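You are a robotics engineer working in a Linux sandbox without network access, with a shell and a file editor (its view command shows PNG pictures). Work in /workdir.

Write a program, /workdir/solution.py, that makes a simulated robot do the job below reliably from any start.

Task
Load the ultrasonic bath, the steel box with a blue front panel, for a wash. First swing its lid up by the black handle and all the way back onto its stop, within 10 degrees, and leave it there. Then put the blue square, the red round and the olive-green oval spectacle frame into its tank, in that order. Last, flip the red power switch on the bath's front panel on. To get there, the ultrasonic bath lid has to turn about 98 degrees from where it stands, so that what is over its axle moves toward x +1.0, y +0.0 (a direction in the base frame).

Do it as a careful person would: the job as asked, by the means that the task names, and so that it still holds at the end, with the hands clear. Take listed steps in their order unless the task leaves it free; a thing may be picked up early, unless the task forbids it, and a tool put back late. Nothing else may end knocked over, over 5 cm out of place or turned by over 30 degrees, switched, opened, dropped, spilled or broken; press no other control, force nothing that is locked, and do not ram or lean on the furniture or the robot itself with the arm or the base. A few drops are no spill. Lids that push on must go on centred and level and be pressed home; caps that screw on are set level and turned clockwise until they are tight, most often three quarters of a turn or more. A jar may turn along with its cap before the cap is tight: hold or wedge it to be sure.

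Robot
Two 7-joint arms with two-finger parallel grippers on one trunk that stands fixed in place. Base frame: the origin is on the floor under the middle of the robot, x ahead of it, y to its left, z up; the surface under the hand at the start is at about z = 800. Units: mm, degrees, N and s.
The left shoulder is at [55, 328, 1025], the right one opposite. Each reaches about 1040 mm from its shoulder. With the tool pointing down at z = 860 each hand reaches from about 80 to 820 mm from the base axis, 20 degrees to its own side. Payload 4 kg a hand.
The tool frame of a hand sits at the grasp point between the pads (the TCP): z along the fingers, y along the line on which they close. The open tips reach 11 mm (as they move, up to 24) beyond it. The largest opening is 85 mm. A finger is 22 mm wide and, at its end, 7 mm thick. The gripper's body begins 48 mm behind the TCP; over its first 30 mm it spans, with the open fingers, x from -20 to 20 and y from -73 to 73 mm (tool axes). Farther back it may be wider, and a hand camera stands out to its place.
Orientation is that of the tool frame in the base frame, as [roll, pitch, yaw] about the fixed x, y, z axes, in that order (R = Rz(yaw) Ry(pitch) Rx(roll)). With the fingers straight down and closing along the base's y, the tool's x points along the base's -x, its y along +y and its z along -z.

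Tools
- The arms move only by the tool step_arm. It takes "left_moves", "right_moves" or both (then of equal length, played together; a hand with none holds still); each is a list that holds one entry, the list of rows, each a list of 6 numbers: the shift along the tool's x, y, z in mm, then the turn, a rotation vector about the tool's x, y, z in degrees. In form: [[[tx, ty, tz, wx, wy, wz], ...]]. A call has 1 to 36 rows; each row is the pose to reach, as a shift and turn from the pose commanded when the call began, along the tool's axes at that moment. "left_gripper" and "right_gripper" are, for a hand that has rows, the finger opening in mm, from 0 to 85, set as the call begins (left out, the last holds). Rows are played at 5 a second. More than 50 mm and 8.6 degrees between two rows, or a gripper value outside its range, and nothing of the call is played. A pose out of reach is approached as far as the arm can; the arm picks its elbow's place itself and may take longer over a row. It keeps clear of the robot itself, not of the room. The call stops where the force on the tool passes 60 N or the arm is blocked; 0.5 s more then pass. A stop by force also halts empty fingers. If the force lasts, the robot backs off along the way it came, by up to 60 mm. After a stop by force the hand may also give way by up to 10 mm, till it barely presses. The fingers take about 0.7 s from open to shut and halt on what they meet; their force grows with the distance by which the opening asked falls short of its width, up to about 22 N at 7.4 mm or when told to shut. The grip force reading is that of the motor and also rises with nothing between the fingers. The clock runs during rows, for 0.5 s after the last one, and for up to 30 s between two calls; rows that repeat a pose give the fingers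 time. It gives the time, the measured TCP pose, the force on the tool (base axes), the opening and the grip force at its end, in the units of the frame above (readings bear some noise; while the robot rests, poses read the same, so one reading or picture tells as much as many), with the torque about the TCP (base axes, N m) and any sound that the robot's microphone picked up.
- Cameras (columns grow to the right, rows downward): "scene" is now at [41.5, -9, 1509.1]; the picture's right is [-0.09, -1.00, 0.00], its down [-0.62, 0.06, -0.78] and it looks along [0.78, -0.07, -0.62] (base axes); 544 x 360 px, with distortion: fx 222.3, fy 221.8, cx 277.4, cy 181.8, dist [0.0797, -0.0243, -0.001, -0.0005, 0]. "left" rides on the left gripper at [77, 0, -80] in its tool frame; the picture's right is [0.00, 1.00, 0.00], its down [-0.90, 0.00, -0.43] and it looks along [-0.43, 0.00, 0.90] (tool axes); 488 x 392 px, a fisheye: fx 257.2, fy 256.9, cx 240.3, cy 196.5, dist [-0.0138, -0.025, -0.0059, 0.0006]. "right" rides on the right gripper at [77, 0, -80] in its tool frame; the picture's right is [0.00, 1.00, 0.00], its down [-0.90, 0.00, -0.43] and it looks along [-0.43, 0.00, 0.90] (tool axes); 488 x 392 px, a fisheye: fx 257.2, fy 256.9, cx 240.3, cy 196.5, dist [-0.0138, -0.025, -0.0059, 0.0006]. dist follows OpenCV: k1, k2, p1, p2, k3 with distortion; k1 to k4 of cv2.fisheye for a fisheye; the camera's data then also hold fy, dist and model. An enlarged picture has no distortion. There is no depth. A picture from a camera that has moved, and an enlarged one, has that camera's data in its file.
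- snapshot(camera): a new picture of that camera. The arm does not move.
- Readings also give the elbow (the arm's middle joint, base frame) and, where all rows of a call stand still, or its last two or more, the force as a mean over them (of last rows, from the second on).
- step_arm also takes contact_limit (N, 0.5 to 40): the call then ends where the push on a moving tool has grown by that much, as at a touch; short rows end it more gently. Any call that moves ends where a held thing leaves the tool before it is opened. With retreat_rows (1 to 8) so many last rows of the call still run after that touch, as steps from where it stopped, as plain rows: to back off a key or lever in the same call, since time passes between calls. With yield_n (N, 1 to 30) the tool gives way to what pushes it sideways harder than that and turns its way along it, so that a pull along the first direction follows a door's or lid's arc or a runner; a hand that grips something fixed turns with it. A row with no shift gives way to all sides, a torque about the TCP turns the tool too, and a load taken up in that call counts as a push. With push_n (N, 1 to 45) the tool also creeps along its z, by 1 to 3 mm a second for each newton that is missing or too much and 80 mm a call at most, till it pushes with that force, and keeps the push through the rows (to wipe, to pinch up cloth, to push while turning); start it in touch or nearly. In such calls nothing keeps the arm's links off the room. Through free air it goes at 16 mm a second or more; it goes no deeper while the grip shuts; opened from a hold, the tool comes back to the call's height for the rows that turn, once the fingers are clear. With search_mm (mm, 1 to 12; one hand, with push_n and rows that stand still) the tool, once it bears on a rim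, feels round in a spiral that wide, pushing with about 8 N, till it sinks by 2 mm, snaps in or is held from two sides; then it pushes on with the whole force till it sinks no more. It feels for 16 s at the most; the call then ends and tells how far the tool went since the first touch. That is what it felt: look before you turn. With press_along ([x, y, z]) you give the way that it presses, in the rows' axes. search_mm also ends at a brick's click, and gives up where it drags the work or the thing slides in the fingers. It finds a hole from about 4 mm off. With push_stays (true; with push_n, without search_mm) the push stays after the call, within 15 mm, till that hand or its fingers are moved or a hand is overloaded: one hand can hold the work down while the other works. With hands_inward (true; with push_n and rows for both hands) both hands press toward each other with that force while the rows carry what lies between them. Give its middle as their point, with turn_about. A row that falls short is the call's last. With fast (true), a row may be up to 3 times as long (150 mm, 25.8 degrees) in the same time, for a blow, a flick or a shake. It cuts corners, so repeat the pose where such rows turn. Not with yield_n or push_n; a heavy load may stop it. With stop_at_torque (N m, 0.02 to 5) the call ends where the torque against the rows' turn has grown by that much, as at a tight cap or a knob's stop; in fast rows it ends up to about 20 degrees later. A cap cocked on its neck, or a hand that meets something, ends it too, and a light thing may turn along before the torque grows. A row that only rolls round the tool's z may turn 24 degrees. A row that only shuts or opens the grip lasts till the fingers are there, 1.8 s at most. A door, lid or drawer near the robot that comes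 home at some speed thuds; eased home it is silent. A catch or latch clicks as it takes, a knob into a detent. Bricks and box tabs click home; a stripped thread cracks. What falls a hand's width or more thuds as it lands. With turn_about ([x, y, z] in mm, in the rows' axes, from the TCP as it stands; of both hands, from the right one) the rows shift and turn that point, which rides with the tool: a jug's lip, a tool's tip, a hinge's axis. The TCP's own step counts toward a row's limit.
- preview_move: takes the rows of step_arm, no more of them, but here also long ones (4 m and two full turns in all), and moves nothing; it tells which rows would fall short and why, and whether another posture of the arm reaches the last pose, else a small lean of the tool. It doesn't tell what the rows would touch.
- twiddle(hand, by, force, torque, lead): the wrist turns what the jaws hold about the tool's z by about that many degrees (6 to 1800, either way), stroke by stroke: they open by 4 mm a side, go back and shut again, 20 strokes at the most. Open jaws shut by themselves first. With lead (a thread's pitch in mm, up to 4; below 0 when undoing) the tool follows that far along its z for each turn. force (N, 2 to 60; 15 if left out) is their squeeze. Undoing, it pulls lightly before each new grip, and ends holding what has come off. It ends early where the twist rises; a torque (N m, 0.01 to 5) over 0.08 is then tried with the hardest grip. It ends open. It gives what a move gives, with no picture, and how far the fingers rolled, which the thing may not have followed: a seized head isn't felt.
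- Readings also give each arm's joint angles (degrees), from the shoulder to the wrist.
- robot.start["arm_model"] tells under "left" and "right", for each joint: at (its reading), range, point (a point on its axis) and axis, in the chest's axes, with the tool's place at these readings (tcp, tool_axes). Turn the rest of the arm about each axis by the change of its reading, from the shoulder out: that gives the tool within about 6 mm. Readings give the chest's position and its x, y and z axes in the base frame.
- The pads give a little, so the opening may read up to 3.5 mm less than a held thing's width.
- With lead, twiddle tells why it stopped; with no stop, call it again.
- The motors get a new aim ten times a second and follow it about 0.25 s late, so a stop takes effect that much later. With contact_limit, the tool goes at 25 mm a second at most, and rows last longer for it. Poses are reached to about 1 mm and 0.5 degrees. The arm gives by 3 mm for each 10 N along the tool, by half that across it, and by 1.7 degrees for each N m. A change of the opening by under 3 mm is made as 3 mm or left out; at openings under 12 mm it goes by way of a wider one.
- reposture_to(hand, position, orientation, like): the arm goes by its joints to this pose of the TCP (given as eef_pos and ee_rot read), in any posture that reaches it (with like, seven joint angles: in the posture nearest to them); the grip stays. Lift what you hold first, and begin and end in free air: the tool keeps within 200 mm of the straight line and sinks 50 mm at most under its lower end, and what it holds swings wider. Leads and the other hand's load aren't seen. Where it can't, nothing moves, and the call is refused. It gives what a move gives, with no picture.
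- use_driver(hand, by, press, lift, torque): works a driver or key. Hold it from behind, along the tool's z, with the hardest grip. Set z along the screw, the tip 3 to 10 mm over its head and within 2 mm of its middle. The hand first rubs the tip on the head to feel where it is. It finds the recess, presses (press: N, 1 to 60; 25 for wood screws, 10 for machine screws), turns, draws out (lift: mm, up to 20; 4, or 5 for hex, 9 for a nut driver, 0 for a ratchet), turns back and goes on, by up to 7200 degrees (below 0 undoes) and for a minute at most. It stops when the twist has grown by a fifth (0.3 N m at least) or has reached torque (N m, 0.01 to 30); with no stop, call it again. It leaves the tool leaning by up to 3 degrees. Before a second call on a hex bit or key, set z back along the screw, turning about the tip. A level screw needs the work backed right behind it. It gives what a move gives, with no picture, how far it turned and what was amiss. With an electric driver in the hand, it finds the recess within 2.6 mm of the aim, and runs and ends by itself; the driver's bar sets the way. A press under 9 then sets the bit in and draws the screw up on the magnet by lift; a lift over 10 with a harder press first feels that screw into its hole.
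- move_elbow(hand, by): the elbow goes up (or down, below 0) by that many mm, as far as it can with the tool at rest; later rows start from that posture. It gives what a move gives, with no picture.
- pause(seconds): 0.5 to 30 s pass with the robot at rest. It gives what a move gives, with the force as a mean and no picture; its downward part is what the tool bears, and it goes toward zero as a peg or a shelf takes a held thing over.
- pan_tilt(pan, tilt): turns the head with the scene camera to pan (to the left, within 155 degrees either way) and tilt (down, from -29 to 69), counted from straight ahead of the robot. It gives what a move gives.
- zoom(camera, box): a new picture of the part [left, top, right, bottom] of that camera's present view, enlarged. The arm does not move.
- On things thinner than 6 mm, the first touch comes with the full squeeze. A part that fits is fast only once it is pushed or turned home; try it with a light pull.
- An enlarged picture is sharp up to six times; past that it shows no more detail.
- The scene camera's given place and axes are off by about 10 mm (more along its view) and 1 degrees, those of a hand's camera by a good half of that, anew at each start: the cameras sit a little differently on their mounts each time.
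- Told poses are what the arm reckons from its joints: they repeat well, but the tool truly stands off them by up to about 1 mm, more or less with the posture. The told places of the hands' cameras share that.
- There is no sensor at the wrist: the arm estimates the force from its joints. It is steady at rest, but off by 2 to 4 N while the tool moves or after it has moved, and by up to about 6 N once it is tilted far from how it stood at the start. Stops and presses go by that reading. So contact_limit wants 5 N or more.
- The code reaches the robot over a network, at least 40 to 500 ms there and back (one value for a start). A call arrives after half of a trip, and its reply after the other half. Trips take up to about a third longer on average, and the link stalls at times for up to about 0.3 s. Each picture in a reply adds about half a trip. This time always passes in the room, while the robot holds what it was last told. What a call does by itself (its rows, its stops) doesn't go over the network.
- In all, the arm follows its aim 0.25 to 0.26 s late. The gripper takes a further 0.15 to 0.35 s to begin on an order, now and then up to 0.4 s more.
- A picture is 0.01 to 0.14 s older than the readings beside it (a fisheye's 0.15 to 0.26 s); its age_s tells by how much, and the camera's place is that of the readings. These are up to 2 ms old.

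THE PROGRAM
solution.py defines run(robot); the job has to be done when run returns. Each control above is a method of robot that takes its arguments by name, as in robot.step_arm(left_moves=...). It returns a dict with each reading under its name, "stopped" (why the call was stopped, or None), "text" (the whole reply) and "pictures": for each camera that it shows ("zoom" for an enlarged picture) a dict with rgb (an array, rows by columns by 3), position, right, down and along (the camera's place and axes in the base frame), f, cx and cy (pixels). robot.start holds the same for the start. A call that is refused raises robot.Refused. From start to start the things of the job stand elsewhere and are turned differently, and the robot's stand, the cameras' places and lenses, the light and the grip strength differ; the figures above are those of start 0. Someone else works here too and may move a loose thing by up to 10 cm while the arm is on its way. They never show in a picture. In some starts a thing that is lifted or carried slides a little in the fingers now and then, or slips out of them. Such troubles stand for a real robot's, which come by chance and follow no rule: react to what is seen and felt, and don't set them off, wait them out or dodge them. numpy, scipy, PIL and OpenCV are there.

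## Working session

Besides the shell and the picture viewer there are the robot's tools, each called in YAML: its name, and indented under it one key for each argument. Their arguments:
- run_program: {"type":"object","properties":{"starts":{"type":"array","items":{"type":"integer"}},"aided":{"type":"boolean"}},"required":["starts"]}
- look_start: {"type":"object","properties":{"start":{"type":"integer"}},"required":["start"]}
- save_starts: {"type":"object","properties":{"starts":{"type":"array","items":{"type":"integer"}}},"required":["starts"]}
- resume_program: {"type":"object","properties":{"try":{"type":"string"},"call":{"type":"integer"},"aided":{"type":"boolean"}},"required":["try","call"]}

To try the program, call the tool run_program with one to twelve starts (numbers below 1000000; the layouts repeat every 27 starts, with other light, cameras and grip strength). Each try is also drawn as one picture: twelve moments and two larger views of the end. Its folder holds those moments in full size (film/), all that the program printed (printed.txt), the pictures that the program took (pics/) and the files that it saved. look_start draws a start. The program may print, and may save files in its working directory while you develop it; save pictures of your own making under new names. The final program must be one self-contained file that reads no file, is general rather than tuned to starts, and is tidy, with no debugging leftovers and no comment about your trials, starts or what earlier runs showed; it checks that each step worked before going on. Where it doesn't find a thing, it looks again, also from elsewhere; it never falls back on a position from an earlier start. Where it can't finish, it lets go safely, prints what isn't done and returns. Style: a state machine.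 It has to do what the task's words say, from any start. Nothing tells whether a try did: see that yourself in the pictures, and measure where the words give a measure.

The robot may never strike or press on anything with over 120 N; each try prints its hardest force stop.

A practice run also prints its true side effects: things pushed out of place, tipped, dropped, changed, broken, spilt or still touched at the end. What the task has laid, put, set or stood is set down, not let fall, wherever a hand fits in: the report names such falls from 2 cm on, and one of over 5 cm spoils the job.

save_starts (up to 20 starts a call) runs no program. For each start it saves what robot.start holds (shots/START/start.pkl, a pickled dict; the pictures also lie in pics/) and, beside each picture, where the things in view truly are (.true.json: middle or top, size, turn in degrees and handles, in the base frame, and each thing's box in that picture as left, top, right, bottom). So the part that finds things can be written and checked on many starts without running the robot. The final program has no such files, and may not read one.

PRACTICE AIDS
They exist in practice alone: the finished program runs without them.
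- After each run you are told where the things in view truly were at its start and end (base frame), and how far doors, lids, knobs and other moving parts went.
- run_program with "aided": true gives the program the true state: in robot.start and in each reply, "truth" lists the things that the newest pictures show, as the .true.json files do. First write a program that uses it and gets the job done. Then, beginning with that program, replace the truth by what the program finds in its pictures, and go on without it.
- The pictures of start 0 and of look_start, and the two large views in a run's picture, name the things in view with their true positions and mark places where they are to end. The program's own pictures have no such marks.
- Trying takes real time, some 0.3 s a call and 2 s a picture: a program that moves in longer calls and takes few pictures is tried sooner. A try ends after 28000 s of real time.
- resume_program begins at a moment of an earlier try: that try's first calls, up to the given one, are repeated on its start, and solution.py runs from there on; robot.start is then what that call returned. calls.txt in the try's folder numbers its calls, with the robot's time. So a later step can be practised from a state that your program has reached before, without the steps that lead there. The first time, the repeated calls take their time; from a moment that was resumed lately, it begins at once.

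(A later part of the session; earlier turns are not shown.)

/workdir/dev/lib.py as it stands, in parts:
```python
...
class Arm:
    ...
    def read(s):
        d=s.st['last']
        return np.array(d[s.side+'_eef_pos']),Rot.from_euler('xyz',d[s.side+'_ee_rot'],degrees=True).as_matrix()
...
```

```bash
cd /workdir && cat src/60_job.py
```

```text
# ---------------------------------------------------------------- the job

PATIENCE = 8            # how often a state may be entered for the same step
LIKELY = 0.6            # the least likeness at which a frame counts as seen
HEAD_POSES = ((0, 48), (-35, 42), (35, 42), (0, 30))
PRESSES = ((15, 12), (28, 16), (40, 20))    # force limit and stroke of the tries at the switch


class Errand:
    """What is known about one frame and its way into the tank."""

    def __init__(self, model, slot):
        self.model, self.slot = model, slot
        self.pose = None            # where it was last seen
        self.lookouts = None        # the looks that are still to be taken in a search for it
        self.views = []
        self.failed = []            # the grasps that did not take it
        self.taken = None           # the arm, grasp and hand pose that took it last
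        self.in_hand = None         # its pose in the tool frame, while it is held
        self.snags = []             # its points where it met something on the way down into the tank
        self.set_down = False
        self.loaded = False


class Job:
    """The state machine. A state is a method that does one step, checks it and gives the next state."""

    def __init__(self, robot):
        self.robot = robot
        readings = dict(robot.start)
        self.arms = [Arm(robot, side, readings) for side in ("left", "right")]
        self.errands = [Errand(model, slot) for model, slot in zip(FRAMES, SLOTS)]
        self.bath = self.bath_arm = self.lid_work = None
        self.dish_rim = np.zeros((0, 3))
        self.lid = 0.0
        self.lid_on_stop = False
        self.pushes = self.presses = 0
        self.powered = False

    def run(self):
        visits = Counter()
        state = self.make_room
        while state:
            visits[state, self.errand] += 1
            if visits[state, self.errand] > PATIENCE:
                state = self.give_up
            try:
                state = state()
            except (Trouble, self.robot.Refused) as trouble:
                print(f"{state.__name__}: {trouble}")
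                state = None if state == self.give_up else self.recover
        undone = ([] if self.lid_on_stop else ["the lid is not back on its stop"]) + [
            f"the {e.model.name} is not in the tank" for e in self.errands if not e.loaded] + (
            [] if self.powered else ["the power is not on"])
        print("Not done: " + "; ".join(undone) if undone else "Done.")

    # ---- shared by the states

    @property
    def errand(self):
        """The frame whose turn it is."""
        return next((errand for errand in self.errands if not errand.loaded), None)

    def next_state(self):
        if self.bath is None:
            return self.measure_bath
        if not self.lid_on_stop:
            return self.check_lid
        if self.errand:
            return self.view_frame if self.errand.pose else self.locate_frame
        return self.press_switch

    def park(self, but=None):
        for arm in self.arms:
            if arm is not but:
                arm.park()

    def bring(self, arm, goal, grip=None):
        self.park(but=arm)
        arm.travel(goal, grip)

    def reach_round_lid(self, pose, grip):
        if np.linalg.norm(self.bath_arm.pose.at - pose.at) > 100:
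            self.bring(self.bath_arm, self.lid_work.clear_of_sweep)
        self.bath_arm.go(pose, grip=grip)

    def nearest_arm(self, point):
        return min(self.arms, key=lambda arm: np.linalg.norm(arm.shoulder - point))

    def survey(self):
        """A wide view from the head that shows the bath, and the bath's rough pose in it."""
        self.park()
        for pan, tilt in HEAD_POSES:
            self.robot.pan_tilt(pan=pan, tilt=tilt)
            view = View(self.robot.snapshot(camera="scene")["pictures"]["scene"])
            bath = find_bath(view)
            if bath:
                return view, bath
        raise Trouble("the bath is not to be seen")

    def head_view(self, place):
        self.park()
        wide = View(self.robot.start["pictures"]["scene"])
        ray = place - wide.camera.at
        tilt = np.degrees(np.arctan2(-ray[2], np.hypot(*ray[:2])))
        self.robot.pan_tilt(pan=float(azimuth(place)), tilt=float(min(tilt, 69)))
        half = 280 * wide.scale(place) * np.array([1, 2 / 3])
        reply = self.robot.zoom(camera="scene", box=[*(wide.centre - half).tolist(), *(wide.centre + half).tolist()])
        return View(reply["pictures"]["zoom"])

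    def hand_view(self, place):
        arm = self.nearest_arm(place)
        self.bring(arm, arm.vantage(Pose(place, hand_axes(0 * X, arm.bearing(place)))), grip=60)
        return arm.look()

    def find_frames(self, views, place, reach):
        """Notes the frames that the views show round a place. Tells whether the one whose turn it is does."""
        views = [narrowed(view, self.bath, place) for view in views]
        found = False
        for errand in self.errands:
            if errand is self.errand or errand.loaded == in_tank(self.bath, place):
                likeness, pose = search_frame(errand.model, views, place, reach)
                if likeness > LIKELY:
                    errand.pose = errand.model.resting(pose, place[2], 10)
                    found |= errand is self.errand
        return found

    def lose_frame(self, hint):
        """Lays out the search for the frame: from the head, then from a hand, each from the hint outward."""
        places = [hint, self.bath.at, *lattice((300, 520, 740), range(-550, 551, 220), [0])]
        places = sorted((ground_under(self.bath, p) for p in places), key=lambda p: np.linalg.norm((p - hint)[:2]))
        self.errand.pose = self.errand.in_hand = None
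        self.errand.lookouts = ([(self.hand_view if in_tank(self.bath, p) else self.head_view, p) for p in places]
                                + [(self.hand_view, p) for p in places[:8]])
        return self.locate_frame

    def obstacles(self):
        """The points of the dish's rim, of the other frames, and of where this one snagged."""
        others = [e.pose.world(e.model.points) for e in self.errands if e.pose and e is not self.errand]
        return np.concatenate([self.dish_rim, *others, *self.errand.snags])

    def plan(self, pose):
        """A way to take the frame from this pose into the tank, or None."""
        errand, others = self.errand, self.obstacles()
        transfers = (plan_transfer(self.arms, self.bath, pose.world(errand.model.points), grasp, errand.slot, others)
                     for grasp in grasps(errand.model, pose, others, errand.failed))
        return next(filter(None, transfers), None)

    def miss(self, grasp, how):
        self.errand.failed.append(grasp)
        return Trouble(f"{how} the {self.errand.model.name}")

    def release(self):
        """Opens the fingers off a frame that rests on something, and rises."""
        errand, arm = self.errand, self.errand.taken.arm
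        errand.pose, errand.in_hand = arm.pose.carry(errand.in_hand), None
        arm.set_grip(arm.opening + 12)
        arm.rise()

    def put_back(self):
        """Sets the frame down where it was taken."""
        arm, _, pick = self.errand.taken
        arm.travel(pick)
        arm.lower(pick)
        self.release()

    def back_off(self):
        """Takes the hands off whatever they are at, and out of the way."""
        for arm in self.arms:
            if not arm.parked:
                arm.set_grip(arm.opening + 8)
                arm.move(arm.pose.advanced(-70))
        self.park()

    # ---- the bath and its lid

    def make_room(self):
        for arm in self.arms:
            calibrated = arm.calibrate(self.robot.start["pictures"][arm.side])
            arm.unwind()
            if not calibrated:
                arm.calibrate(arm.picture())
        return self.measure_bath

    def measure_bath(self):
        _, rough = self.survey()
        arm = self.nearest_arm(rough.at)
        self.bring(arm, handle_vantage(rough), grip=32)
        for shift in (0, 0, 0), (-30, 40, 20), (-30, -40, 20), (-20, 0, 60):
            arm.go(handle_vantage(rough).shifted(rough.axes @ shift))
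            self.bath = fit_bath(arm.look(), rough)
            if self.bath:
                self.bath_arm, self.lid_work = arm, LidWork(arm, self.bath)
                for each in self.arms:
                    each.fence = self.bath.shifted(-10 * self.bath.axes[:, 0])
                return self.grip_handle
        raise Trouble("the lid's handle is not to be seen")

    def grip_handle(self):
        arm, hold = self.bath_arm, self.lid_work.holding(self.lid)
        self.reach_round_lid(hold.advanced(-35), grip=32)
        arm.move(hold, contact_limit=10)
        if not (arm.is_at(hold, 6) and abs(arm.set_grip(0) - 2 * BAR_RADIUS) < 4):
            if self.lid < 5:
                self.bath = None
            raise Trouble("the handle is not between the fingers")
        return self.swing_lid

    def swing_lid(self):
        arm = self.bath_arm
        angles = np.linspace(self.lid, self.lid_work.carried_to, 22)
        arc = [self.lid_work.holding(angle) for angle in angles]
        arm.move(*arc[1:], step=30)
        reached = np.argmin([np.linalg.norm(pose.at - arm.pose.at) for pose in arc])
        if angles[reached] < 62:
            if arm.holds:
                arm.move(*arc[reached::-1], step=30)
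            raise Trouble("the lid did not come up")
        self.lid = angles[reached]
        arm.set_grip(17)
        arm.move(arm.pose.advanced(-32))
        return self.check_lid

    def check_lid(self):
        work = self.lid_work
        for vantage in *map(work.over, (max(self.lid, 70), work.carried_to, LID_STOP)), handle_vantage(self.bath):
            self.reach_round_lid(vantage, grip=0)
            angle = lid_angle(self.bath_arm.look(), self.bath)
            if angle is not None:
                self.lid, self.lid_on_stop = angle, angle > LID_STOP - 4
                return self.next_state() if self.lid_on_stop else self.seat_lid if angle > 58 else self.grip_handle
        raise Trouble("the lid's handle is not to be seen")

    def seat_lid(self):
        arm, work = self.bath_arm, self.lid_work
        self.reach_round_lid(work.over(self.lid), grip=0)
        arm.go(work.pushing(self.lid).advanced(-12))
        arc = [work.pushing(angle) for angle in np.linspace(self.lid, LID_STOP, 7)]
        arm.move(*arc, arc[-1].advanced(5), contact_limit=min(10 + 8 * self.pushes, 34))
        self.pushes += 1
        self.lid = LID_STOP
        arm.go(work.over(LID_STOP, 6), work.over(LID_STOP))
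        return self.check_lid

    # ---- the frames

    def locate_frame(self):
        errand = self.errand
        if errand.lookouts is None:
            self.lose_frame(find_dish(self.survey()[0]))
        while errand.lookouts:
            look, place = errand.lookouts.pop(0)
            if self.find_frames([look(place)], place, 200):
                return self.view_frame
        if errand.set_down:
            print(f"The {errand.model.name} was felt onto the tank's floor and shows nowhere else.")
            return self.count_frame
        print(f"The {errand.model.name} is not to be found.")
        return self.give_up

    def view_frame(self):
        """Two looks from a hand tell where the frame is and how it stands."""
        errand, transfer = self.errand, self.plan(self.errand.pose)
        place = ground_under(self.bath, errand.pose.at)
        arm = transfer.arm if transfer else self.nearest_arm(place)
        axes = hand_axes(0 * X, lean_and_heading(transfer.pick.axes)[1] if transfer else arm.bearing(place))
        over = arm.vantage(Pose(place, axes))
        aside = 110 * axes[:, 1] * np.sign(axes[:, 1] @ (arm.shoulder - place))
        self.bring(arm, arm.vantage(Pose(over.at + aside, axes)), grip=60)
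        errand.views = [arm.look()]
        arm.go(over)
        errand.views.append(arm.look())
        if not self.find_frames(errand.views, place, 160):
            errand.pose = None
            return self.locate_frame if errand.lookouts else self.lose_frame(place)
        if not in_tank(self.bath, errand.pose.at):
            self.dish_rim = dish_rim(errand.views[-1], place)
        elif errand.set_down or errand.failed or not self.plan(errand.pose):
            return self.count_frame
        errand.set_down = False
        return self.pick_frame

    def pick_frame(self):
        errand, transfer = self.errand, self.plan(self.errand.pose)
        if not transfer:
            return self.slide_frame
        arm, grasp, pick = transfer
        self.bring(arm, pick.advanced(-APPROACH), grip=grasp.opening)
        if arm.move(pick.advanced(-APPROACH), contact_limit=12):
            raise self.miss(grasp, "something is in the way above")

        place = ground_under(self.bath, errand.pose.at)
        views = [*errand.views, narrowed(arm.look(), self.bath, place)]
        likeness, pose = confirm_frame(errand.model, views, errand.pose, place[2])
        if likeness < LIKELY:
            print(f"The {errand.model.name} is no longer where it was seen.")
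            return self.view_frame
        pick = pick.shifted((pose.world(errand.pose.local(grasp.point)) - grasp.point) * [1, 1, 0])

        arm.go(pick.advanced(-APPROACH))
        arm.move(pick, contact_limit=7)
        if not arm.is_at(pick, 7):
            raise self.miss(grasp, "the fingers met something beside")
        errand.taken, errand.in_hand = Transfer(arm, grasp, pick), transfer.pick.relate(errand.pose)
        arm.set_grip(0)
        if not arm.holds:
            raise self.miss(grasp, "the fingers shut beside")
        return self.lift_frame

    def slide_frame(self):
        """Shut fingertips, pressed lightly on a frame that can't be taken where it lies, slide it into the open."""
        errand, others = self.errand, self.obstacles()
        points, bridge = errand.pose.world(errand.model.points), errand.pose.world([0, 0, 8])
        shifts = [length * spin(turn * Z) @ X for length, turn in lattice((25, 55), range(0, 360, 45))]
        for shift in sorted(shifts, key=lambda s: np.linalg.norm(s) - min(gap(points + s, others), 30)):
            slide = plan_slide(self.arms, self.bath, bridge, shift)
            if slide and gap(points + shift, others) > 2 * WIRE and self.plan(errand.pose.shifted(shift)):
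                break
        else:
            raise Trouble(f"no hand can take the {errand.model.name} as it lies")
        arm, touch = slide
        self.bring(arm, touch, grip=0)
        arm.move(touch.shifted(50 * Z), touch.shifted(-8 * Z), contact_limit=7)
        pressed = arm.pose.shifted(-2 * Z)
        arm.move(pressed, pressed.shifted(shift), contact_limit=25)
        arm.rise()
        return self.view_frame

    def lift_frame(self):
        errand, (arm, grasp, _) = self.errand, self.errand.taken
        arm.rise()
        likeness, _ = confirm_frame(errand.model, [arm.look()], arm.pose.carry(errand.in_hand))
        if likeness < 0.45 and arm.holds:
            self.put_back()
            raise self.miss(grasp, "the hand's picture did not show")
        return self.set_down_frame

    def set_down_frame(self):
        errand, (arm, _, pick) = self.errand, self.errand.taken
        if not arm.holds:
            raise Trouble("the hand is empty")
        held, up = errand.in_hand.world(errand.model.points), Z @ pick.axes
        _, place = plan_set_down(arm, self.bath, held, up, arm.opening, errand.slot, self.obstacles())
        if not place:
            raise Trouble(f"there is no free place for the {errand.model.name} in the tank")
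        arm.travel(place)
        height = arm.lower(place)
        if not arm.holds:
            raise Trouble("the hand is empty")
        if height > min(10 * (1 + len(errand.snags)), 30):
            errand.snags.append(place.world(held))
            return self.set_down_frame
        errand.set_down = True
        self.release()
        return self.check_tank

    def check_tank(self):
        place = ground_under(self.bath, self.errand.pose.at)
        if self.find_frames([self.errand.taken.arm.look()], place, 200):
            return self.count_frame
        return self.lose_frame(place)

    def count_frame(self):
        self.errand.loaded = True
        return self.next_state()

    # ---- the power

    def press_switch(self):
        arm, bath = self.bath_arm, self.bath
        inward, axes = bath.axes[:, 0], facing(bath, 50)
        touch = Pose(bath.world(ROCKER_TOP) - 7 * axes[:, 1], axes).advanced(-tip_reach(0))
        vantage = touch.shifted(40 * Z - 60 * inward)
        self.bring(arm, vantage, grip=0)
        arm.go(vantage, contact_limit=12)
        for shift in 0, 30, -30:
            arm.go(vantage.shifted(shift * bath.axes[:, 1]))
            rocker = reds_on_panel(arm.look(), bath, ROCKER_TOP + [3, 0, -9], (30, 30))
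            if len(rocker) > 300:
                break
        else:
            raise Trouble("the power switch is not to be seen")
        touch = touch.shifted((rocker[:, 1].mean() - ROCKER_TOP[1]) * bath.axes[:, 1])
        limit, stroke = PRESSES[min(self.presses, len(PRESSES) - 1)]
        self.presses += 1
        arm.go(touch.shifted(-12 * inward))
        arm.move(touch.shifted(stroke * inward), contact_limit=limit)
        arm.go(touch.shifted(-12 * inward), vantage)
        return self.check_power

    def check_power(self):
        _, bath = self.survey()
        self.powered = len(reds_on_panel(self.head_view(bath.world(DISPLAY)), bath, DISPLAY, (55, 30))) > 60
        return None if self.powered else self.press_switch

    # ---- when a step fails

    def recover(self):
        errand = self.errand
        if errand and errand.in_hand:
            arm = errand.taken.arm
            arm.set_grip(0)
            if arm.holds:
                return self.set_down_frame
            print(f"The {errand.model.name} is not in the hand.")
            self.lose_frame(arm.pose.at)
        self.back_off()
        return self.next_state()

    def give_up(self):
        if self.errand and self.errand.in_hand:
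            self.put_back()
        self.back_off()


def run(robot):
    Job(robot).run()
```

```bash
cd /workdir && ls runs | tail -8 && cat dev/spy.py dev/sab_low.py dev/cfg.py && cat runs/019_start11/log.txt | cut -c1-260 | tail -90
```

```text
018_start10
018_start16
018_start3
018_start7
019_start0
019_start11
019_start23
019_start4


# ---- development only
import pickle
np.set_printoptions(precision=1,suppress=True,linewidth=200)
class Spy:
    def __init__(s,r): s.r=r;s.start=r.start;s.Refused=r.Refused;s.truth={};s.log=open('log.txt','w');s.n=0;s.note(r.start);s.hook=None
    def note(s,d):
        for t in d.get('truth') or []: s.truth[t['name']]=t
    def __getattr__(s,k):
        def f(**a):
            if s.hook: a=s.hook(k,a) or a
            d=getattr(s.r,k)(**a);s.note(d);s.n+=1
            side='left' if 'left_moves' in a or a.get('hand')=='left' else 'right'
            extra=[l[:150] for l in d['text'].split('\n') if not l.startswith(('left_','right_','t:','chest','head')) and 'joints allow' not in l]
            if k in('step_arm','reposture_to','move_elbow'): print(s.n,k,side,d['t'],d[side+'_eef_pos'],'F',d[side+'_force'],'w',d[side+'_grip_width'],'q',np.round(d[side+'_joint angles']),'elb',round(d[side+'_elbow'][2]),extra,file=s.log,flush=True)
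            elif k!='pause': print(s.n,k,extra,file=s.log,flush=True)
            return d
        return f
    def say(s,*a): print('#',*a,file=s.log,flush=True)
STATES='make_room measure_bath grip_handle swing_lid check_lid seat_lid locate_frame view_frame pick_frame slide_frame lift_frame set_down_frame check_tank count_frame press_switch check_power recover give_up'.split()
def run(robot):
    import functools,traceback
    robot=Spy(robot);say=robot.say;G=globals();keep=[];now=['']
    def state(name):
        f=getattr(Job,name)
        @functools.wraps(f)
        def g(self):
            now[0]=name+(' '+self.errand.model.name.split()[1] if self.errand else '');say('=====',now[0])
            try: return f(self)
            except Trouble as e: say('TROUBLE',e);raise
        setattr(Job,name,g)
    for n in STATES:
        if hasattr(Job,n): state(n)
    def show(x):
        if isinstance(x,Pose): return '%s y%s z%s'%(x.at,np.round(100*x.axes[:,1]).astype(int),np.round(100*x.axes[:,2]).astype(int))
        if isinstance(x,Transfer): return '%s w%.0f o%.0f pick %s %s'%(x.arm.side,x.grasp.width,x.grasp.opening,x.pick.at,np.r_[lean_and_heading(x.pick.axes)])
        if isinstance(x,tuple): return ' '.join(map(show,x))
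        if isinstance(x,np.ndarray) and x.ndim==2: return '%d pts %s'%(len(x),x.mean(0) if len(x) else '')
        return '%.2f'%x if isinstance(x,float) else str(x)
    def watch(name):
        f=G[name]
        def g(*a,**k):
            r=f(*a,**k);say(name,a[0].name if isinstance(a[0],Spectacles) else '',show(r))
            if name in('search_frame','confirm_frame'):
                t=robot.truth.get(a[0].name.split()[1]+' spectacle frame')
                if t: say('      true',t['centre'],t['yaw'],t['tilt'])
                keep.append((name,now[0],a[0].name,[id(v) for v in a[1]],[tuple(x) if isinstance(x,Pose) else x for x in a[2:]],r[0],r[1] and tuple(r[1]),t))
                for v in a[1]: views[id(v)]=v
            return r
        G[name]=g
    views={}
    for n in 'calibrate_mount find_bath fit_bath lid_angle reds_on_panel find_dish dish_rim search_frame confirm_frame plan_transfer'.split(): watch(n)
    job=Job(robot)
    if 'sabotage' in G: sabotage(robot,job,now)
    try: job.run()
    except Exception: traceback.print_exc();raise
    finally:
        pickle.dump((keep,{k:dict(rgb=v.rgb.astype(np.uint8),at=v.camera.at,axes=v.camera.axes,focal=v.focal,centre=v.centre,model=v.model,dist=v.dist,clear=v.clear>0.5,water_z=v.water_z) for k,v in views.items()}),open('seen.pkl','wb'))
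def sabotage(robot,job,now):
    rng=np.random.default_rng(int(robot.start['pictures']['scene']['f']*10)+SEED);done=set();orig=Arm.rise
    def rise(self):
        if now[0].startswith('lift_frame') and now[0] not in done:
            done.add(now[0]);h=rng.uniform(*HEIGHT);up=self.pose.shifted(max(h,55)*Z if ASIDE else h*Z)
            to=job.bath.at-up.at;to[2]=0;side=unit(to)*rng.uniform(0,ASIDE)
            while bath_clearance(job.bath,up.shifted(side).world(hand_outline(40)))<10 and np.linalg.norm(side)>1: side*=0.8
            self.move(up,up.shifted(side));self.set_grip(self.opening+14);self.set_grip(0)
            print('practice drop',now[0].split()[1],'height',round(h),'aside',side.round())
        return orig(self)
    Arm.rise=rise
SEED=2;HEIGHT=(55,130);ASIDE=200
145 preview_move ['every row is in reach']
146 step_arm left 325.0 [607.3, 226.0, 1065.0] F [1.9, -0.1, -1.0] w 50.6 q [  13.   36.    0.   52.    3.   93. -102.] elb 1364 []
147 step_arm left 332.7 [605.7, 226.3, 893.5] F [-1.0, 0.0, 0.1] w 50.6 q [  12.   42.   -0.   74.    4.   65. -104.] elb 1340 []
149 snapshot ['taken']
# confirm_frame olive oval frame 0.84724075 [600.3 229.7 823. ] y[  0 100   1] z[14 -1 99]
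#       true [600.0, 230.0, 824.0] -90.0 10
150 step_arm left 335.8 [607.0, 225.4, 893.0] F [-1.2, 0.5, -0.4] w 50.6 q [  12.   42.   -0.   74.    4.   65. -104.] elb 1339 []
151 step_arm left 338.4 [606.4, 228.7, 849.1] F [0.5, -0.5, -1.0] w 50.6 q [  12.   44.   -1.   78.    5.   59. -105.] elb 1325 []
152 step_arm left 340.7 [606.3, 228.7, 849.0] F [-0.3, -0.7, -1.5] w 24.0 q [  12.   45.   -1.   77.    5.   59. -105.] elb 1325 []
# ===== lift_frame oval
153 step_arm left 342.6 [615.5, 180.9, 945.1] F [2.2, 0.5, -1.6] w 23.7 q [  16.   42.   -0.   64.    4.   76. -107.] elb 1338 []
154 step_arm left 344.7 [615.4, 180.7, 945.4] F [1.8, 0.8, -1.4] w 37.1 q [  16.   42.   -0.   64.    4.   76. -107.] elb 1338 []
155 step_arm left 346.9 [615.4, 180.7, 945.4] F [1.9, 0.7, -1.5] w 0.0 q [  16.   42.   -0.   64.    4.   76. -107.] elb 1338 []
156 step_arm left 348.6 [615.7, 178.4, 1064.6] F [1.8, -0.9, -0.6] w 0.0 q [  17.   40.    0.   45.    3.   97. -106.] elb 1346 []
158 snapshot ['taken']
# confirm_frame olive oval frame 0.32547826 [ 614.3  190.9 1049.4] y[  2 100   8] z[35 -8 93]
#       true [672.0, 216.0, 807.0] -93.0 90
# ===== set_down_frame oval
# TROUBLE the hand is empty
# ===== recover oval
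159 step_arm left 352.1 [615.7, 178.5, 1064.8] F [1.5, -0.9, 0.2] w 0.0 q [  17.   40.    0.   45.    3.   97. -106.] elb 1346 []
160 step_arm left 354.3 [615.7, 178.5, 1064.8] F [1.7, -0.9, 0.4] w 8.0 q [  17.   40.    0.   45.    3.   97. -106.] elb 1346 []
161 step_arm left 355.8 [617.3, 173.9, 1135.4] F [0.0, -0.1, 2.0] w 8.0 q [  17.   45.    1.   21.    2.  115. -105.] elb 1320 []
162 step_arm left 359.7 [420.5, 530.9, 1139.4] F [1.5, -0.5, -2.0] w 8.0 q [-30.  14.  -0.  73.   0.  93. -16.] elb 1433 []
# ===== locate_frame oval
163 pan_tilt []
164 zoom ['4.28 times; it has an f, cx and cy of its own']
# search_frame olive oval frame 0.849245 [645.6 203.1 813.8] y[ 18  97 -14] z[-98  19   6]
#       true [672.0, 216.0, 807.0] -93.0 90
# ===== view_frame oval
# plan_transfer  left w25 o37 pick [644.3 202.3 829.7] [ 3.9 -0.7  0.  79.6]
165 preview_move ['every row is in reach']
166 step_arm left 367.1 [536.8, 222.3, 1065.3] F [1.3, 0.5, -1.6] w 60.5 q [  8.  25.  -7.  71.   3.  85. -94.] elb 1405 []
168 snapshot ['taken']
169 step_arm left 370.4 [645.5, 203.0, 1064.9] F [1.4, -0.9, -1.0] w 60.5 q [ 10.  44.  -5.  38.   3.  99. -93.] elb 1328 []
171 snapshot ['taken']
# search_frame olive oval frame 0.8081596 [671.8 215.8 806.2] y[  4 100   3] z[-100    4    3]
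#       true [672.0, 216.0, 807.0] -93.0 90
# dish_rim  326 pts [527.5 228.5 821. ]
# ===== pick_frame oval
# plan_transfer  left w40 o62 pick [673.1 250.8 827.6] [  0.   -0.    0.  -92.2]
172 preview_move ['every row is in reach']
173 step_arm left 380.5 [672.8, 250.3, 1064.4] F [1.3, -0.1, -1.3] w 63.4 q [ -0.  51. -33.  29.  25. 104.  77.] elb 1295 []
174 step_arm left 389.0 [673.3, 250.1, 872.1] F [1.0, 0.2, 0.2] w 63.4 q [ -6.  55. -33.  59.  28.  74.  69.] elb 1270 []
176 snapshot ['taken']
# confirm_frame olive oval frame 0.7758978 [671.  216.6 806.5] y[  5 100  -3] z[-100    5   -4]
#       true [672.0, 216.0, 807.0] -93.0 90
177 step_arm left 392.3 [672.5, 252.0, 872.3] F [1.0, -0.2, -0.7] w 63.4 q [ -6.  55. -33.  59.  28.  73.  69.] elb 1271 []
178 step_arm left 394.9 [672.3, 251.5, 828.0] F [1.9, 0.4, 0.0] w 63.4 q [ -6.  57. -32.  62.  29.  68.  68.] elb 1255 []
179 step_arm left 397.4 [673.9, 251.3, 837.4] F [1.3, 2.9, 4.7] w 9.3 q [ -6.  57. -32.  62.  28.  69.  68.] elb 1259 ['stops so far: 1, the hardest at 60 N', 'stopped in row 4 (left hand): the force on the tool passed its limit at 60 N (the readings are from 
# ===== lift_frame oval
180 step_arm left 399.7 [673.4, 249.0, 1061.8] F [1.5, -0.5, -1.2] w 9.3 q [  0.  50. -32.  29.  25. 104.  77.] elb 1295 ['stops so far: 1, the hardest at 60 N']
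182 snapshot ['taken']
# confirm_frame olive oval frame 0.5845547 [ 698.1  218.8 1048.4] y[-53  76  37] z[-84 -54  -9]
#       true [718.0, 201.0, 982.0] -65.0 94
# ===== set_down_frame oval
183 preview_move ['every row is in reach']
184 step_arm left 406.7 [618.8, -39.0, 1066.8] F [0.0, 0.0, -0.2] w 9.0 q [ 32.  55. -13.  15.  11. 104. -49.] elb 1266 ['stops so far: 1, the hardest at 60 N']
185 step_arm left 412.7 [618.7, -38.9, 938.8] F [1.2, -0.1, 2.7] w 3.8 q [ 30.  58. -16.  32.  14.  90. -52.] elb 1246 ['stops so far: 1, the hardest at 60 N']
186 step_arm left 414.9 [618.5, -40.5, 918.6] F [-0.6, -0.2, 2.6] w 4.5 q [ 29.  59. -16.  35.  14.  87. -52.] elb 1242 ['stops so far: 1, the hardest at 60 N', "stopped in row 1 (left hand): the force on the tool changed by as much as was asked; the commanded
187 step_arm left 417.0 [618.6, -39.9, 917.7] F [0.2, 1.2, 1.5] w 17.3 q [ 29.  59. -16.  35.  13.  87. -52.] elb 1243 ['stops so far: 1, the hardest at 60 N']
188 step_arm left 419.2 [619.2, -39.5, 1066.0] F [1.7, -0.4, -0.8] w 16.6 q [ 31.  55. -15.  15.  12. 104. -49.] elb 1265 ['stops so far: 1, the hardest at 60 N']
# ===== check_tank oval
190 snapshot ['taken']
# search_frame blue square frame 0.91612446 [ 657.4 -171.7  915.5] y[100   0  -3] z[  3   3 100]
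#       true [657.0, -170.0, 915.0] -179.0 0
# search_frame red round frame 0.8362288 [ 635.2 -105.3  895.9] y[100  -2  -9] z[  2 100   0]
#       true [636.0, -103.0, 901.0] 179.0 90
# search_frame olive oval frame 0.7542157 [709.7  -2.  918.3] y[20 96 18] z[  3  18 -98]
#       true [701.0, -7.0, 948.0] -96.0 137
# ===== count_frame oval
# ===== press_switch
191 step_arm left 428.2 [420.7, 531.1, 1137.0] F [1.1, -0.1, -0.5] w 16.6 q [-33.  14.  -5.  74.   1.  93. -17.] elb 1433 ['stops so far: 1, the hardest at 60 N']
192 preview_move ['every row is in reach']
193 step_arm right 434.9 [441.2, 35.8, 1064.5] F [1.2, -0.9, 2.7] w 0.0 q [ 26.  26. -54.  95.  65.  73. -10.] elb 1405 ['stops so far: 1, the hardest at 60 N']
194 step_arm right 442.2 [442.2, 36.1, 906.4] F [0.0, -0.9, 1.6] w 0.0 q [ 33.  40. -46. 109.  83.  64. -36.] elb 1353 ['stops so far: 1, the hardest at 60 N']
195 step_arm right 443.2 [441.2, 35.8, 907.0] F [0.6, -0.1, 1.9] w 0.0 q [ 33.  39. -46. 109.  83.  64. -36.] elb 1353 ['stops so far: 1, the hardest at 60 N']
197 snapshot ['taken']
# reds_on_panel  763 pts [-142.   134.6   48. ]
198 step_arm right 446.4 [490.6, 34.7, 867.6] F [0.0, 0.4, 2.9] w 0.0 q [ 31.  45. -41. 107.  89.  60. -36.] elb 1325 ['stops so far: 1, the hardest at 60 N']
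199 step_arm right 448.6 [504.9, 35.5, 868.3] F [-2.8, -1.1, 3.0] w 0.0 q [ 29.  46. -42. 105.  90.  60. -34.] elb 1322 ['heard: click', 'stops so far: 1, the hardest at 60 N', "stopped in row 1 (right hand): the force on the tool changed by as much as was ask
200 step_arm right 450.0 [441.9, 35.8, 906.1] F [1.2, -0.3, 1.4] w 0.0 q [ 34.  39. -45. 109.  83.  64. -37.] elb 1353 ['stops so far: 1, the hardest at 60 N']
# ===== check_power
201 step_arm right 456.1 [415.2, -530.1, 1139.7] F [0.7, -0.1, 0.3] w 0.0 q [-43.  14. -18.  74.   4.  92. -20.] elb 1434 ['stops so far: 1, the hardest at 60 N']
202 pan_tilt ['stops so far: 1, the hardest at 60 N']
203 snapshot ['taken']
# find_bath  [650. -98. 800.] y[ -2 100   0] z[  0   0 100]
204 pan_tilt ['stops so far: 1, the hardest at 60 N']
205 zoom ['3.78 times; it has an f, cx and cy of its own']
# reds_on_panel  559 pts [-137.   -23.3   48.6]
```

```bash
cd /workdir && cat src/30_frames.py src/55_lid.py src/20_bath.py
```

```text
# ---------------------------------------------------------------- the spectacle frames
# A frame's own axes: x from the lenses toward the folded temples, y along its width, z up as worn.

WIRE = 2.0              # half the thickness of rims and temples
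DISH_RIM_Z = BENCH_Z + 21


def steepness(image):
    return np.hypot(*np.gradient(blur(image, 0.8)))


def blueness(red, blue):
    return ramp(blue + 0.5 * np.minimum(red, 0) - 0.3 * np.maximum(red - 0.3, 0), 0, 0.3)


def redness(red, blue):
    beside_blue = cv2.dilate(ramp(blue, 0.08, 0.2), np.ones((5, 5)))
    return ramp(red - np.maximum(-1.2 * blue, 3 * blue), 0.1, 0.65) * (1 - beside_blue)


def oliveness(red, blue):
    """Orange and green blur into olive where they meet; such seams are told by their steepness."""
    return (ramp(blue, -0.03, -0.3) * ramp(blue, -0.7, -0.55) * ramp(steepness(red), 0.2, 0.1)
            * ramp(np.abs(red + 0.3 * blue + 0.06), 0.3, 0.15))


class Spectacles:
    """Colour and wire model of a folded frame."""

    def __init__(self, name, tint, height, squareness):
        self.name, self.tint = name, tint
        t = np.radians(np.arange(0, 361, 15))
        radius = (np.abs(np.cos(t)) ** squareness + np.abs(np.sin(t)) ** squareness) ** (-1 / squareness)
        rim = np.column_stack([35 + 25.5 * radius * np.cos(t), (height / 2 - WIRE) * radius * np.sin(t)])
        hinge_z = 32 - height / 2
        half = [rim, lattice((0, 6, 12), [hinge_z - 2]), lattice((59, 67), [hinge_z])]
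        fronts = [part * [side, 1] for part in half for side in (-1, 1)]
        run = np.linspace(0, 116, 15)
        drop = np.interp(run, [80, 116], [hinge_z, WIRE - height / 2])
        self.wires = [np.column_stack([6 * (part[:, 0] / 65) ** 2 - 4.5, part]) for part in fronts] + [
            np.column_stack([6.5 + 0 * run, 66 - run, drop]), np.column_stack([6.5 + 0.14 * run, run - 66, drop])]
        self.points = np.concatenate(self.wires)
        self.joints = np.cumsum([len(wire) for wire in self.wires])[:-1]

    def mask(self, view, near):
        """How much each pixel looks like a thin part in this frame's colour."""
        size = int(20 * view.scale(near)) | 1
        thin = cv2.morphologyEx(self.tint(*view.colour()), cv2.MORPH_TOPHAT, np.ones((size, size)))
        return ramp(thin, 0.1, 0.65) * ramp(view.rgb.max(2), 20, 35) * view.clear

    def foot(self, pose):
        return pose.world(self.points)[:, 2].min() - WIRE

    def resting(self, pose, ground, tolerance=np.inf):
        """The pose, put onto the ground if it is that near to it."""
        drop = ground - self.foot(pose)
        return pose.shifted(drop * Z) if abs(drop) < tolerance else pose


FRAMES = (Spectacles("blue square frame", blueness, 43, 5),
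          Spectacles("red round frame", redness, 47, 2),
          Spectacles("olive oval frame", oliveness, 40, 2.7))


class Patch:
    """A frame's mask in one view, cut out around a point and scaled to one pixel a mm."""
    RADIUS = 110

    def __init__(self, model, view, mask, middle):
        self.model, self.view, self.scale = model, view, view.scale(middle)
        self.corner = view.project(middle) - self.RADIUS * self.scale
        pixels = self.corner + self.scale * np.mgrid[:2 * self.RADIUS, :2 * self.RADIUS].T
        self.mask, self.clear = sample(mask, pixels), sample(view.clear, pixels)
        self.soft = {sigma: blur(self.mask, sigma) * self.clear for sigma in (3, 1)}

    def _pixels(self, pose):
        return np.clip((self.view.project(pose.world(self.model.points)) - self.corner) / self.scale, -999, 999)

    def drawing(self, pose):
        canvas = np.zeros(self.mask.shape, np.uint8)
        wires = np.split(np.rint(16 * self._pixels(pose)).astype(np.int32), self.model.joints)
        cv2.polylines(canvas, wires[-2:], False, 1, 2, cv2.LINE_8, 4)
        return cv2.polylines(canvas, wires[:-2], False, 1, 4, cv2.LINE_8, 4)

    def response(self, pose, sigma):
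        """Matched filter of the frame drawn at this pose."""
        drawn = self.drawing(pose)
        count = cv2.countNonZero(drawn)
        covered, seen = (cv2.mean(image, drawn)[0] * count for image in (self.soft[sigma], self.clear))
        return covered / np.sqrt(seen + 200)

    def likeness(self, pose):
        """From 0 to 1: how well the mask at and around the frame agrees with the drawing."""
        hull = cv2.convexHull(np.rint(self._pixels(pose)).astype(np.int32))
        around = cv2.dilate(cv2.fillConvexPoly(np.zeros_like(self.mask), hull, 1), np.ones((21, 21)))
        whole = blur(self.drawing(pose).astype(np.float32), 1)
        drawn, mask = whole * self.clear, self.soft[1] * around
        expected = max((drawn ** 2).sum(), 0.75 * (whole ** 2).sum(), 600)
        return (drawn * mask).sum() / np.sqrt(expected * max((mask ** 2).sum(), 0.3 * expected))


def refine_frame(patches, pose, sigma, ground=None):
    """Score and pose of the best fit nearby; with ground, of one that rests at about that height."""
    def moved(x):
        return Pose(pose.world(x[:3]), pose.axes @ spin(x[3:]))

    def score(x):
        trial = moved(x)
        lift = 0 if ground is None else patches[0].model.foot(trial) - ground
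        return np.mean([patch.response(trial, sigma) for patch in patches]) - np.log1p((lift / 8) ** 2)

    x, value = climb(score, np.zeros(6), sigma * np.array([1.3, 1.3, 1.3, 1.5, 4, 1.5]), 2)
    return value, moved(x)


def confirm_frame(model, views, pose, ground=None):
    """Likeness in the worst view, and pose, of a frame that should be about there."""
    patches = [Patch(model, view, model.mask(view, pose.at), pose.at) for view in views]
    for sigma in 3, 1:
        _, pose = refine_frame(patches, pose, sigma, ground)
    return min(patch.likeness(pose) for patch in patches), pose


def streaks(view, mask, middle, reach, count):
    """Places and directions, in the level plane through middle, where the mask shows a frame-sized streak."""
    cell = 3.0
    steps = np.arange(-reach - 70, reach + 71, cell)
    places = middle + lattice(steps, steps, [0]).reshape(len(steps), -1, 3)
    plan = sample(mask, view.project(places))
    x, y = np.mgrid[-32:33, -32:33] * cell
    responses = []
    for yaw in np.radians(range(0, 180, 10)):
        along, across = np.abs(x * np.cos(yaw) + y * np.sin(yaw)), np.abs(y * np.cos(yaw) - x * np.sin(yaw))
        kernel = ramp(along, 75, 55) * ramp(across, 32, 8) - 0.25 * ramp(along, 96, 85) * ramp(across, 55, 45)
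        responses.append(cv2.filter2D(plan, -1, kernel * cell ** 2))
    best, turn = np.max(responses, 0), np.argmax(responses, 0)
    best[np.linalg.norm(places - middle, axis=-1) > reach] = 0
    for _ in range(count):
        peak = np.unravel_index(best.argmax(), best.shape)
        if best[peak] < 120:
            return
        yield places[peak], 10.0 * turn[peak]
        best[np.linalg.norm(places - places[peak], axis=-1) < 45] = 0


def search_frame(model, views, middle, reach):
    """The frame's likeness in the worst view, and its pose, resting on something at about middle's height."""
    masks = [model.mask(view, middle) for view in views]
    found = (0.0, None)
    for place, yaw in streaks(views[-1], masks[-1], middle + 22 * Z, reach, 3):
        patches = [Patch(model, view, mask, place) for view, mask in zip(views, masks)]
        trials = []
        for flip, roll in lattice((-90, 90), range(0, 360, 20)):
            axes = spin((yaw + flip) * Z) @ spin(roll * Y)
            resting = model.resting(Pose(place - axes @ model.points.mean(0), axes), middle[2])
            shifts = lattice(range(-30, 31, 15), (-7, 0, 7), [0]) @ spin(yaw * Z).T
            trials.append(max(((sum(patch.response(resting.shifted(s), 3) for patch in patches), resting.shifted(s))
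                               for s in shifts), key=first))
        for sigma, count in (3, 14), (1, 7):
            trials = [refine_frame(patches, pose, sigma, middle[2])
                      for _, pose in sorted(trials, key=first, reverse=True)[:count]]
        pose = max(trials, key=first)[1]
        found = max(found, (min(patch.likeness(pose) for patch in patches), pose), key=first)
        if found[0] > 0.8:
            break
    return found


def orange_at(view, places):
    red, blue = view.colour()
    orange = ramp(red, 0.2, 0.4) * ramp(blue, -0.25, -0.45) * ramp(view.rgb[..., 0], 60, 100)
    return sample(orange, view.project(places))


def find_dish(view):
    """The most orange place on the bench: the frames' dish, if it is in view."""
    places = lattice(range(150, 900, 10), range(-800, 800, 10), [BENCH_Z])
    return places[blur(orange_at(view, places.reshape(75, -1, 3)), 6).argmax()]


def dish_rim(view, middle):
    """Points along the top of the dish's wall, if a view from above shows the dish near middle."""
    steps = np.arange(-200, 201, 2)
    places = lattice(middle[0] + steps, middle[1] + steps, [DISH_RIM_Z]).reshape(len(steps), -1, 3)
    orange = cv2.morphologyEx(np.uint8(orange_at(view, places) > 0.5), cv2.MORPH_CLOSE, np.ones((11, 11)))
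    blobs, _ = cv2.findContours(orange, cv2.RETR_EXTERNAL, cv2.CHAIN_APPROX_NONE)
    outline = np.zeros_like(orange)
    if blobs:
        cv2.polylines(outline, [cv2.convexHull(max(blobs, key=cv2.contourArea))], True, 1)
    return places[outline > 0]


# ---------------------------------------------------------------- hand poses at the bath

def facing(bath, pitch):
    """Tool axes with the fingers toward the bath, this far below level, one over the other."""
    axes = bath.axes @ spin(pitch * Y)
    return tool_axes(axes[:, 0], axes[:, 2])


def handle_vantage(bath):
    return Pose(bath.world(HANDLE), facing(bath, 55)).advanced(-108)


class LidWork:
    """The hand carries the handle well past the lid's balance, as far as it reaches with that grip;
    from there its shut fingertips push the handle on to the stop."""

    def __init__(self, arm, bath):
        self.arm, self.bath = arm, bath
        for self.carried_to in range(80, 60, -1):
            if max(arm.stretch(self.holding(self.carried_to).advanced(-d)) for d in (0, 32)) < REACH:
                break
        self.clear_of_sweep = self.over(80).shifted(-150 * bath.axes[:, 0])

    def holding(self, angle):
        return Pose(on_lid(self.bath, HANDLE, angle), facing(self.bath, self.carried_to - 22)).advanced(-13)

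    def pushing(self, angle):
        """Fingertips on the bar, as steep as the arm reaches. They ride up as the lid's edge nears them."""
        yaw = self.arm.bearing(on_lid(self.bath, HANDLE, LID_STOP))
        for pitch in np.arange(48, 20, -0.5):
            axes = hand_axes((pitch - 90) * (spin(yaw * Z) @ Y), yaw)
            tips = on_lid(self.bath, HANDLE, angle) + np.interp(angle, (82, LID_STOP), (3, 7.5)) * axes[:, 0]
            pose = Pose(tips, axes).advanced(-tip_reach(0) - BAR_RADIUS)
            if self.arm.stretch(pose) < REACH:
                break
        return pose

    def over(self, angle, distance=70):
        """Drawn back from the handle and lifted off the lid's edge."""
        pose = self.pushing(angle).advanced(-distance)
        return self.arm.within_reach(pose.shifted(7 * pose.axes[:, 0]))


# ---------------------------------------------------------------- the bath
# Its frame: the origin on the bench under the tank's middle, x toward the hinge, z up.

HINGE = np.array([132.0, 0, 188])
HANDLE = np.array([-116.0, 0, 220])
BAR_RADIUS = 5.0
LID_STOP = 98.0
ROCKER_TOP = np.array([-145.0, 135, 55])
DISPLAY = np.array([-137.0, -20, 55])
RIM_Z, WATER_Z, FLOOR_Z = 182.0, 145.0, 94.0
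BODY_HALF = np.array([136.0, 172])
TANK_HALF = np.array([108.0, 148])


def bath_pose(x):
    """From x, y, z and yaw."""
    return Pose(np.array(x[:3], float), spin(x[3] * Z))


def on_lid(bath, points, angle):
    """Where points of the shut lid (bath frame) are when it stands at this angle."""
    return bath.world(HINGE + (points - HINGE) @ spin(angle * Y).T)


def box(half, bottom, top):
    return lattice((-half[0], half[0]), (-half[1], half[1]), (bottom, top))


def in_tank(bath, point):
    local = bath.local(point)
    return outside(local, TANK_HALF) < 0 and local[2] < RIM_Z


def ground_under(bath, point):
    """The place on the tank's floor, or on the bench, under a point."""
    low = np.array([*point[:2], BENCH_Z + 2])
    return np.array([*point[:2], bath.at[2] + FLOOR_Z]) if in_tank(bath, low) else low


def narrowed(view, bath, place):
    """The view, narrowed to the tank if the place lies in it, else to what the bath doesn't hide."""
    if in_tank(bath, place):
        view.water_z = bath.at[2] + WATER_Z
        view.clear *= view.cover(bath.world(box(TANK_HALF, FLOOR_Z, FLOOR_Z + 30)))
    else:
        view.hide(bath.world(box(BODY_HALF, 0, RIM_Z)))
    return view


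def best_placing(score, places, yaws):
    """The best of all level poses; score(place) rates them once place(points) has put points there."""
    best = (-np.inf, None)
    for yaw in yaws:
        values = score(lambda points: points @ spin(yaw * Z).T + places[:, None])
        best = max(best, (values.max(), [*places[values.argmax()], yaw]), key=lambda b: b[0])
    return best


def find_bath(view):
    """Rough pose of the bath from its blue panel and label, or None."""
    red, blue = view.colour()
    mask = ramp(blue - red, 0.45, 0.8) * ramp(blue, 0.0, 0.15)
    blues = np.concatenate([lattice([-136], (-150, -95, -70, 20, 105, 150), (25, 50, 75)),
                            lattice([-136], range(-60, 21, 20), (20, 80)),
                            lattice([-130], range(-80, 81, 20), (112, 155))])
    others = np.concatenate([lattice([-136], (-175, 175), (25, 50, 75)),
                             lattice([-130], (-140, -110, 110, 140), (112, 135, 155)),
                             lattice([-136], range(-140, 141, 40), (-15, 190))])

    def scorer(image):
        return lambda place: (sample(image, view.project(place(blues))).mean(-1)
                              - sample(image, view.project(place(others))).mean(-1))

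    places = lattice(range(400, 951, 15), range(-600, 601, 15), [BENCH_Z])
    _, rough = best_placing(scorer(blur(mask, 2.0)), places, range(-30, 31, 10))
    sharp = scorer(blur(mask, 0.8))
    x, quality = climb(lambda x: sharp(bath_pose(x).world), rough, [8, 8, 0, 4])
    return bath_pose(x) if quality > 0.3 else None


def handle_line():
    """Middle line of the handle, from foot to foot."""
    arc = np.radians([0, 30, 60, 90])
    half = np.concatenate([lattice([40], (-26, -22, -18, -14)),
                           np.column_stack([30 + 10 * np.cos(arc), 10 * np.sin(arc) - 10]),
                           lattice(range(26, 0, -4), [0])])
    whole = np.concatenate([half, half[::-1] * [-1, 1]])
    return HANDLE + np.column_stack([np.zeros(len(whole)), whole])


def tube_edges(view, line, radius=BAR_RADIUS):
    """Both outlines of a dark tube with this middle line."""
    along = unit(np.gradient(line, axis=-2))
    out = unit(np.cross(along, line - view.camera.at))
    marks = [np.stack([line + s * radius * out, line + s * radius * out + 0.2 * along,
                       line + s * (radius + 0.2) * out], -2) for s in (-1, 1)]
    return edge_pixels(view, np.concatenate(marks, -3))


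def fit_bath(view, rough):
    """Exact pose of the shut bath from a close view of its handle, or None."""
    image, line = view.brightness(), handle_line()
    soft = blur(image, 1.5)
    places = rough.at + lattice(range(-60, 61, 3), range(-60, 61, 3), [0])
    yaws = azimuth(rough.axes[:, 0]) + np.arange(-12, 13, 4)
    _, start = best_placing(lambda place: edge_contrast(soft, *tube_edges(view, place(line)), 3), places, yaws)
    level = bath_pose(start)
    bar = level.world(HANDLE)

    def pose(x):
        axes = spin(x[3] * Z) @ level.axes
        return Pose(bar + x[:3] - axes @ HANDLE, axes)

    x, quality = fit_edges(blur(image, 0.6), lambda x: tube_edges(view, pose(x).world(line), x[4]),
                           [0, 0, 0, 0, BAR_RADIUS], [10, 10, 4, 5, 1], (6, 4, 3, 2, 2))
    return pose(x) if quality > 0.6 else None


def lid_angle(view, bath):
    """How far the lid stands open, from where its handle shows, or None."""
    image = view.brightness() * np.exp(2 * np.maximum(np.hypot(*view.colour()) - 0.12, 0))     # only greys stay dark
    line = handle_line()[2:-2]
    trials = lattice(np.arange(-1.2, LID_STOP + 4, 0.4), range(-12, 13, 2))
    lines = np.array([on_lid(bath, line + shift * Y, angle) for angle, shift in trials])
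    contrast = edge_contrast(blur(image, 1.0), *tube_edges(view, lines), 2.5)
    return max(trials[contrast > contrast.max() - 0.01, 0].mean(), 0) if contrast.max() > 0.85 else None


def reds_on_panel(view, bath, middle, half):
    """Those points (bath frame) of a 1 mm grid before the panel that show a bright red."""
    red, blue = view.colour()
    points = middle + lattice([0], range(-half[0], half[0] + 1), range(-half[1], half[1] + 1))
    mask = ramp(red + np.minimum(blue, 0), 0.4, 0.9) * ramp(view.rgb[..., 0], 50, 90)
    return points[sample(mask, view.project(bath.world(points))) > 0.5]
```

```bash
cd /workdir && ls runs/019_start11/pics | grep png | tail -12; grep -h -A14 "===== pick_frame" runs/01[5-9]*/log.txt | grep -E "plan_transfer|step_arm" | awk '/plan_transfer/{w=$4" "$5} /step_arm/{for(i=1;i<=NF;i++) if($i=="w") last=$(i+1); l[NR]=w" "last} END{}' ; python - <<'E'
import glob,re
from collections import defaultdict
for f in sorted(glob.glob('/workdir/runs/01[5-9]*/log.txt')):
    L=open(f).read().split('\n');out=[];w=None;last=None;st=''
    for l in L:
        if l.startswith('# ====='):
            if l.startswith('# ===== lift_frame') : out.append('%s w%s->%s'%(l.split()[-1][:2],w,last))
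        m=re.search(r'plan_transfer\s+\w+ w(\d+)',l)
        if m: w=m.group(1)
        m=re.search(r' w ([\d.]+) q',l)
        if m: last=m.group(1)
    print(f.split('/')[-2],out)
E
```

```text
175_left.png
181_left.png
190_left.png
197_zoom.png
201_left.png
205_left.png
211_left.png
217_left.png
226_left.png
234_right.png
240_scene.png
242_zoom.png
015_start27 ['sq w25->23.9', 'ro w25->23.9', 'ov w25->23.6']
015_start30 ['sq w26->23.7', 'ro w25->23.7', 'ov w25->23.7']
015_start32 ['sq w26->24.1', 'ro w25->24.1', 'ov w25->24.1']
015_start34 ['sq w26->24.0', 'ro w25->24.0', 'ov w25->24.0']
015_start38 ['sq w26->24.0', 'ro w25->24.8', 'ov w25->24.0']
015_start39 ['sq w26->24.0', 'ro w25->24.0', 'ov w25->24.4']
015_start43 ['sq w25->24.4', 'ro w25->24.4', 'ov w25->24.4']
015_start50 ['sq w26->23.8', 'ro w25->23.8', 'ov w25->23.8']
016_start10042 ['sq w25->23.5', 'ro w26->24.0', 'ov w25->24.0']
016_start1028 ['sq w25->24.1', 'ro w25->24.1', 'ov w25->24.1']
016_start2029 ['sq w25->24.5', 'ro w25->24.5', 'ov w25->24.5']
016_start3031 ['sq w25->24.3', 'ro w25->24.3', 'ov w25->24.0']
016_start4033 ['sq w25->24.4', 'ro w25->24.4', 'ov w25->24.4']
016_start5035 ['sq w26->23.5', 'ro w25->23.5', 'ov w25->23.5']
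016_start54 ['sq w25->24.0', 'ro w25->24.0', 'ov w25->24.0']
016_start6036 ['sq w25->23.7', 'ro w25->23.9', 'ov w25->23.7']
016_start7037 ['sq w25->23.9', 'ro w25->23.9', 'ov w25->23.9']
016_start77 ['sq w25->24.4', 'ro w25->24.4', 'ov w25->24.0']
016_start8040 ['sq w25->24.0', 'ro w25->24.0', 'ov w25->24.4']
016_start9041 ['sq w25->23.7', 'ro w25->23.7', 'ov w25->23.7']
017_start1 ['sq w25->23.6', 'sq w26->24.0', 'ro w25->24.0', 'ro w27->26.8', 'ov w27->23.6', 'ov w28->24.4']
017_start12 ['sq w25->24.0', 'sq w25->24.0', 'ro w25->24.0', 'ro w47->47.4', 'ov w29->25.9', 'ov w40->39.7']
017_start16 ['sq w25->24.2', 'sq w25->24.6', 'ro w25->24.2', 'ro w25->24.2']
017_start5 ['sq w25->23.9', 'sq w25->23.9', 'ro w25->23.9', 'ro w46->46.8', 'ov w27->23.9', 'ov w40->40.0']
018_start10 ['sq w25->24.1', 'sq w25->24.1', 'ro w25->24.1', 'ro w25->5.8', 'ro w26->23.8', 'ov w25->24.1', 'ov w40->40.0']
018_start16 ['sq w25->24.6', 'sq w43->10.9', 'sq w37->7.0', 'ro w25->5.5', 'ro w47->46.8', 'ov w29->24.2', 'ov w40->40.2']
018_start3 ['sq w26->23.9', 'sq w26->24.3', 'ro w25->24.3', 'ro w47->47.7', 'ov w25->23.6', 'ov w40->40.1']
018_start7 ['sq w26->24.3', 'sq w26->24.0', 'ro w25->24.3', 'ro w47->47.2', 'ov w25->24.0', 'ov w28->5.9']
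019_start0 ['sq w25->24.4', 'sq w43->42.8', 'ro w25->23.6']
019_start11 ['sq w25->24.0', 'sq w22->20.5', 'ro w25->24.0', 'ro w45->47.7', 'ov w28->24.0', 'ov w40->9.3']
019_start23 ['sq w25->23.9', 'sq w22->20.1', 'ro w22->20.9', 'ro w47->46.7', 'ov w27->23.9', 'ov w40->39.9']
019_start4 ['sq w25->23.9', 'sq w43->43.2', 'ro w25->23.9', 'ro w30->32.0', 'ov w28->23.9', 'ov w40->40.0']
```

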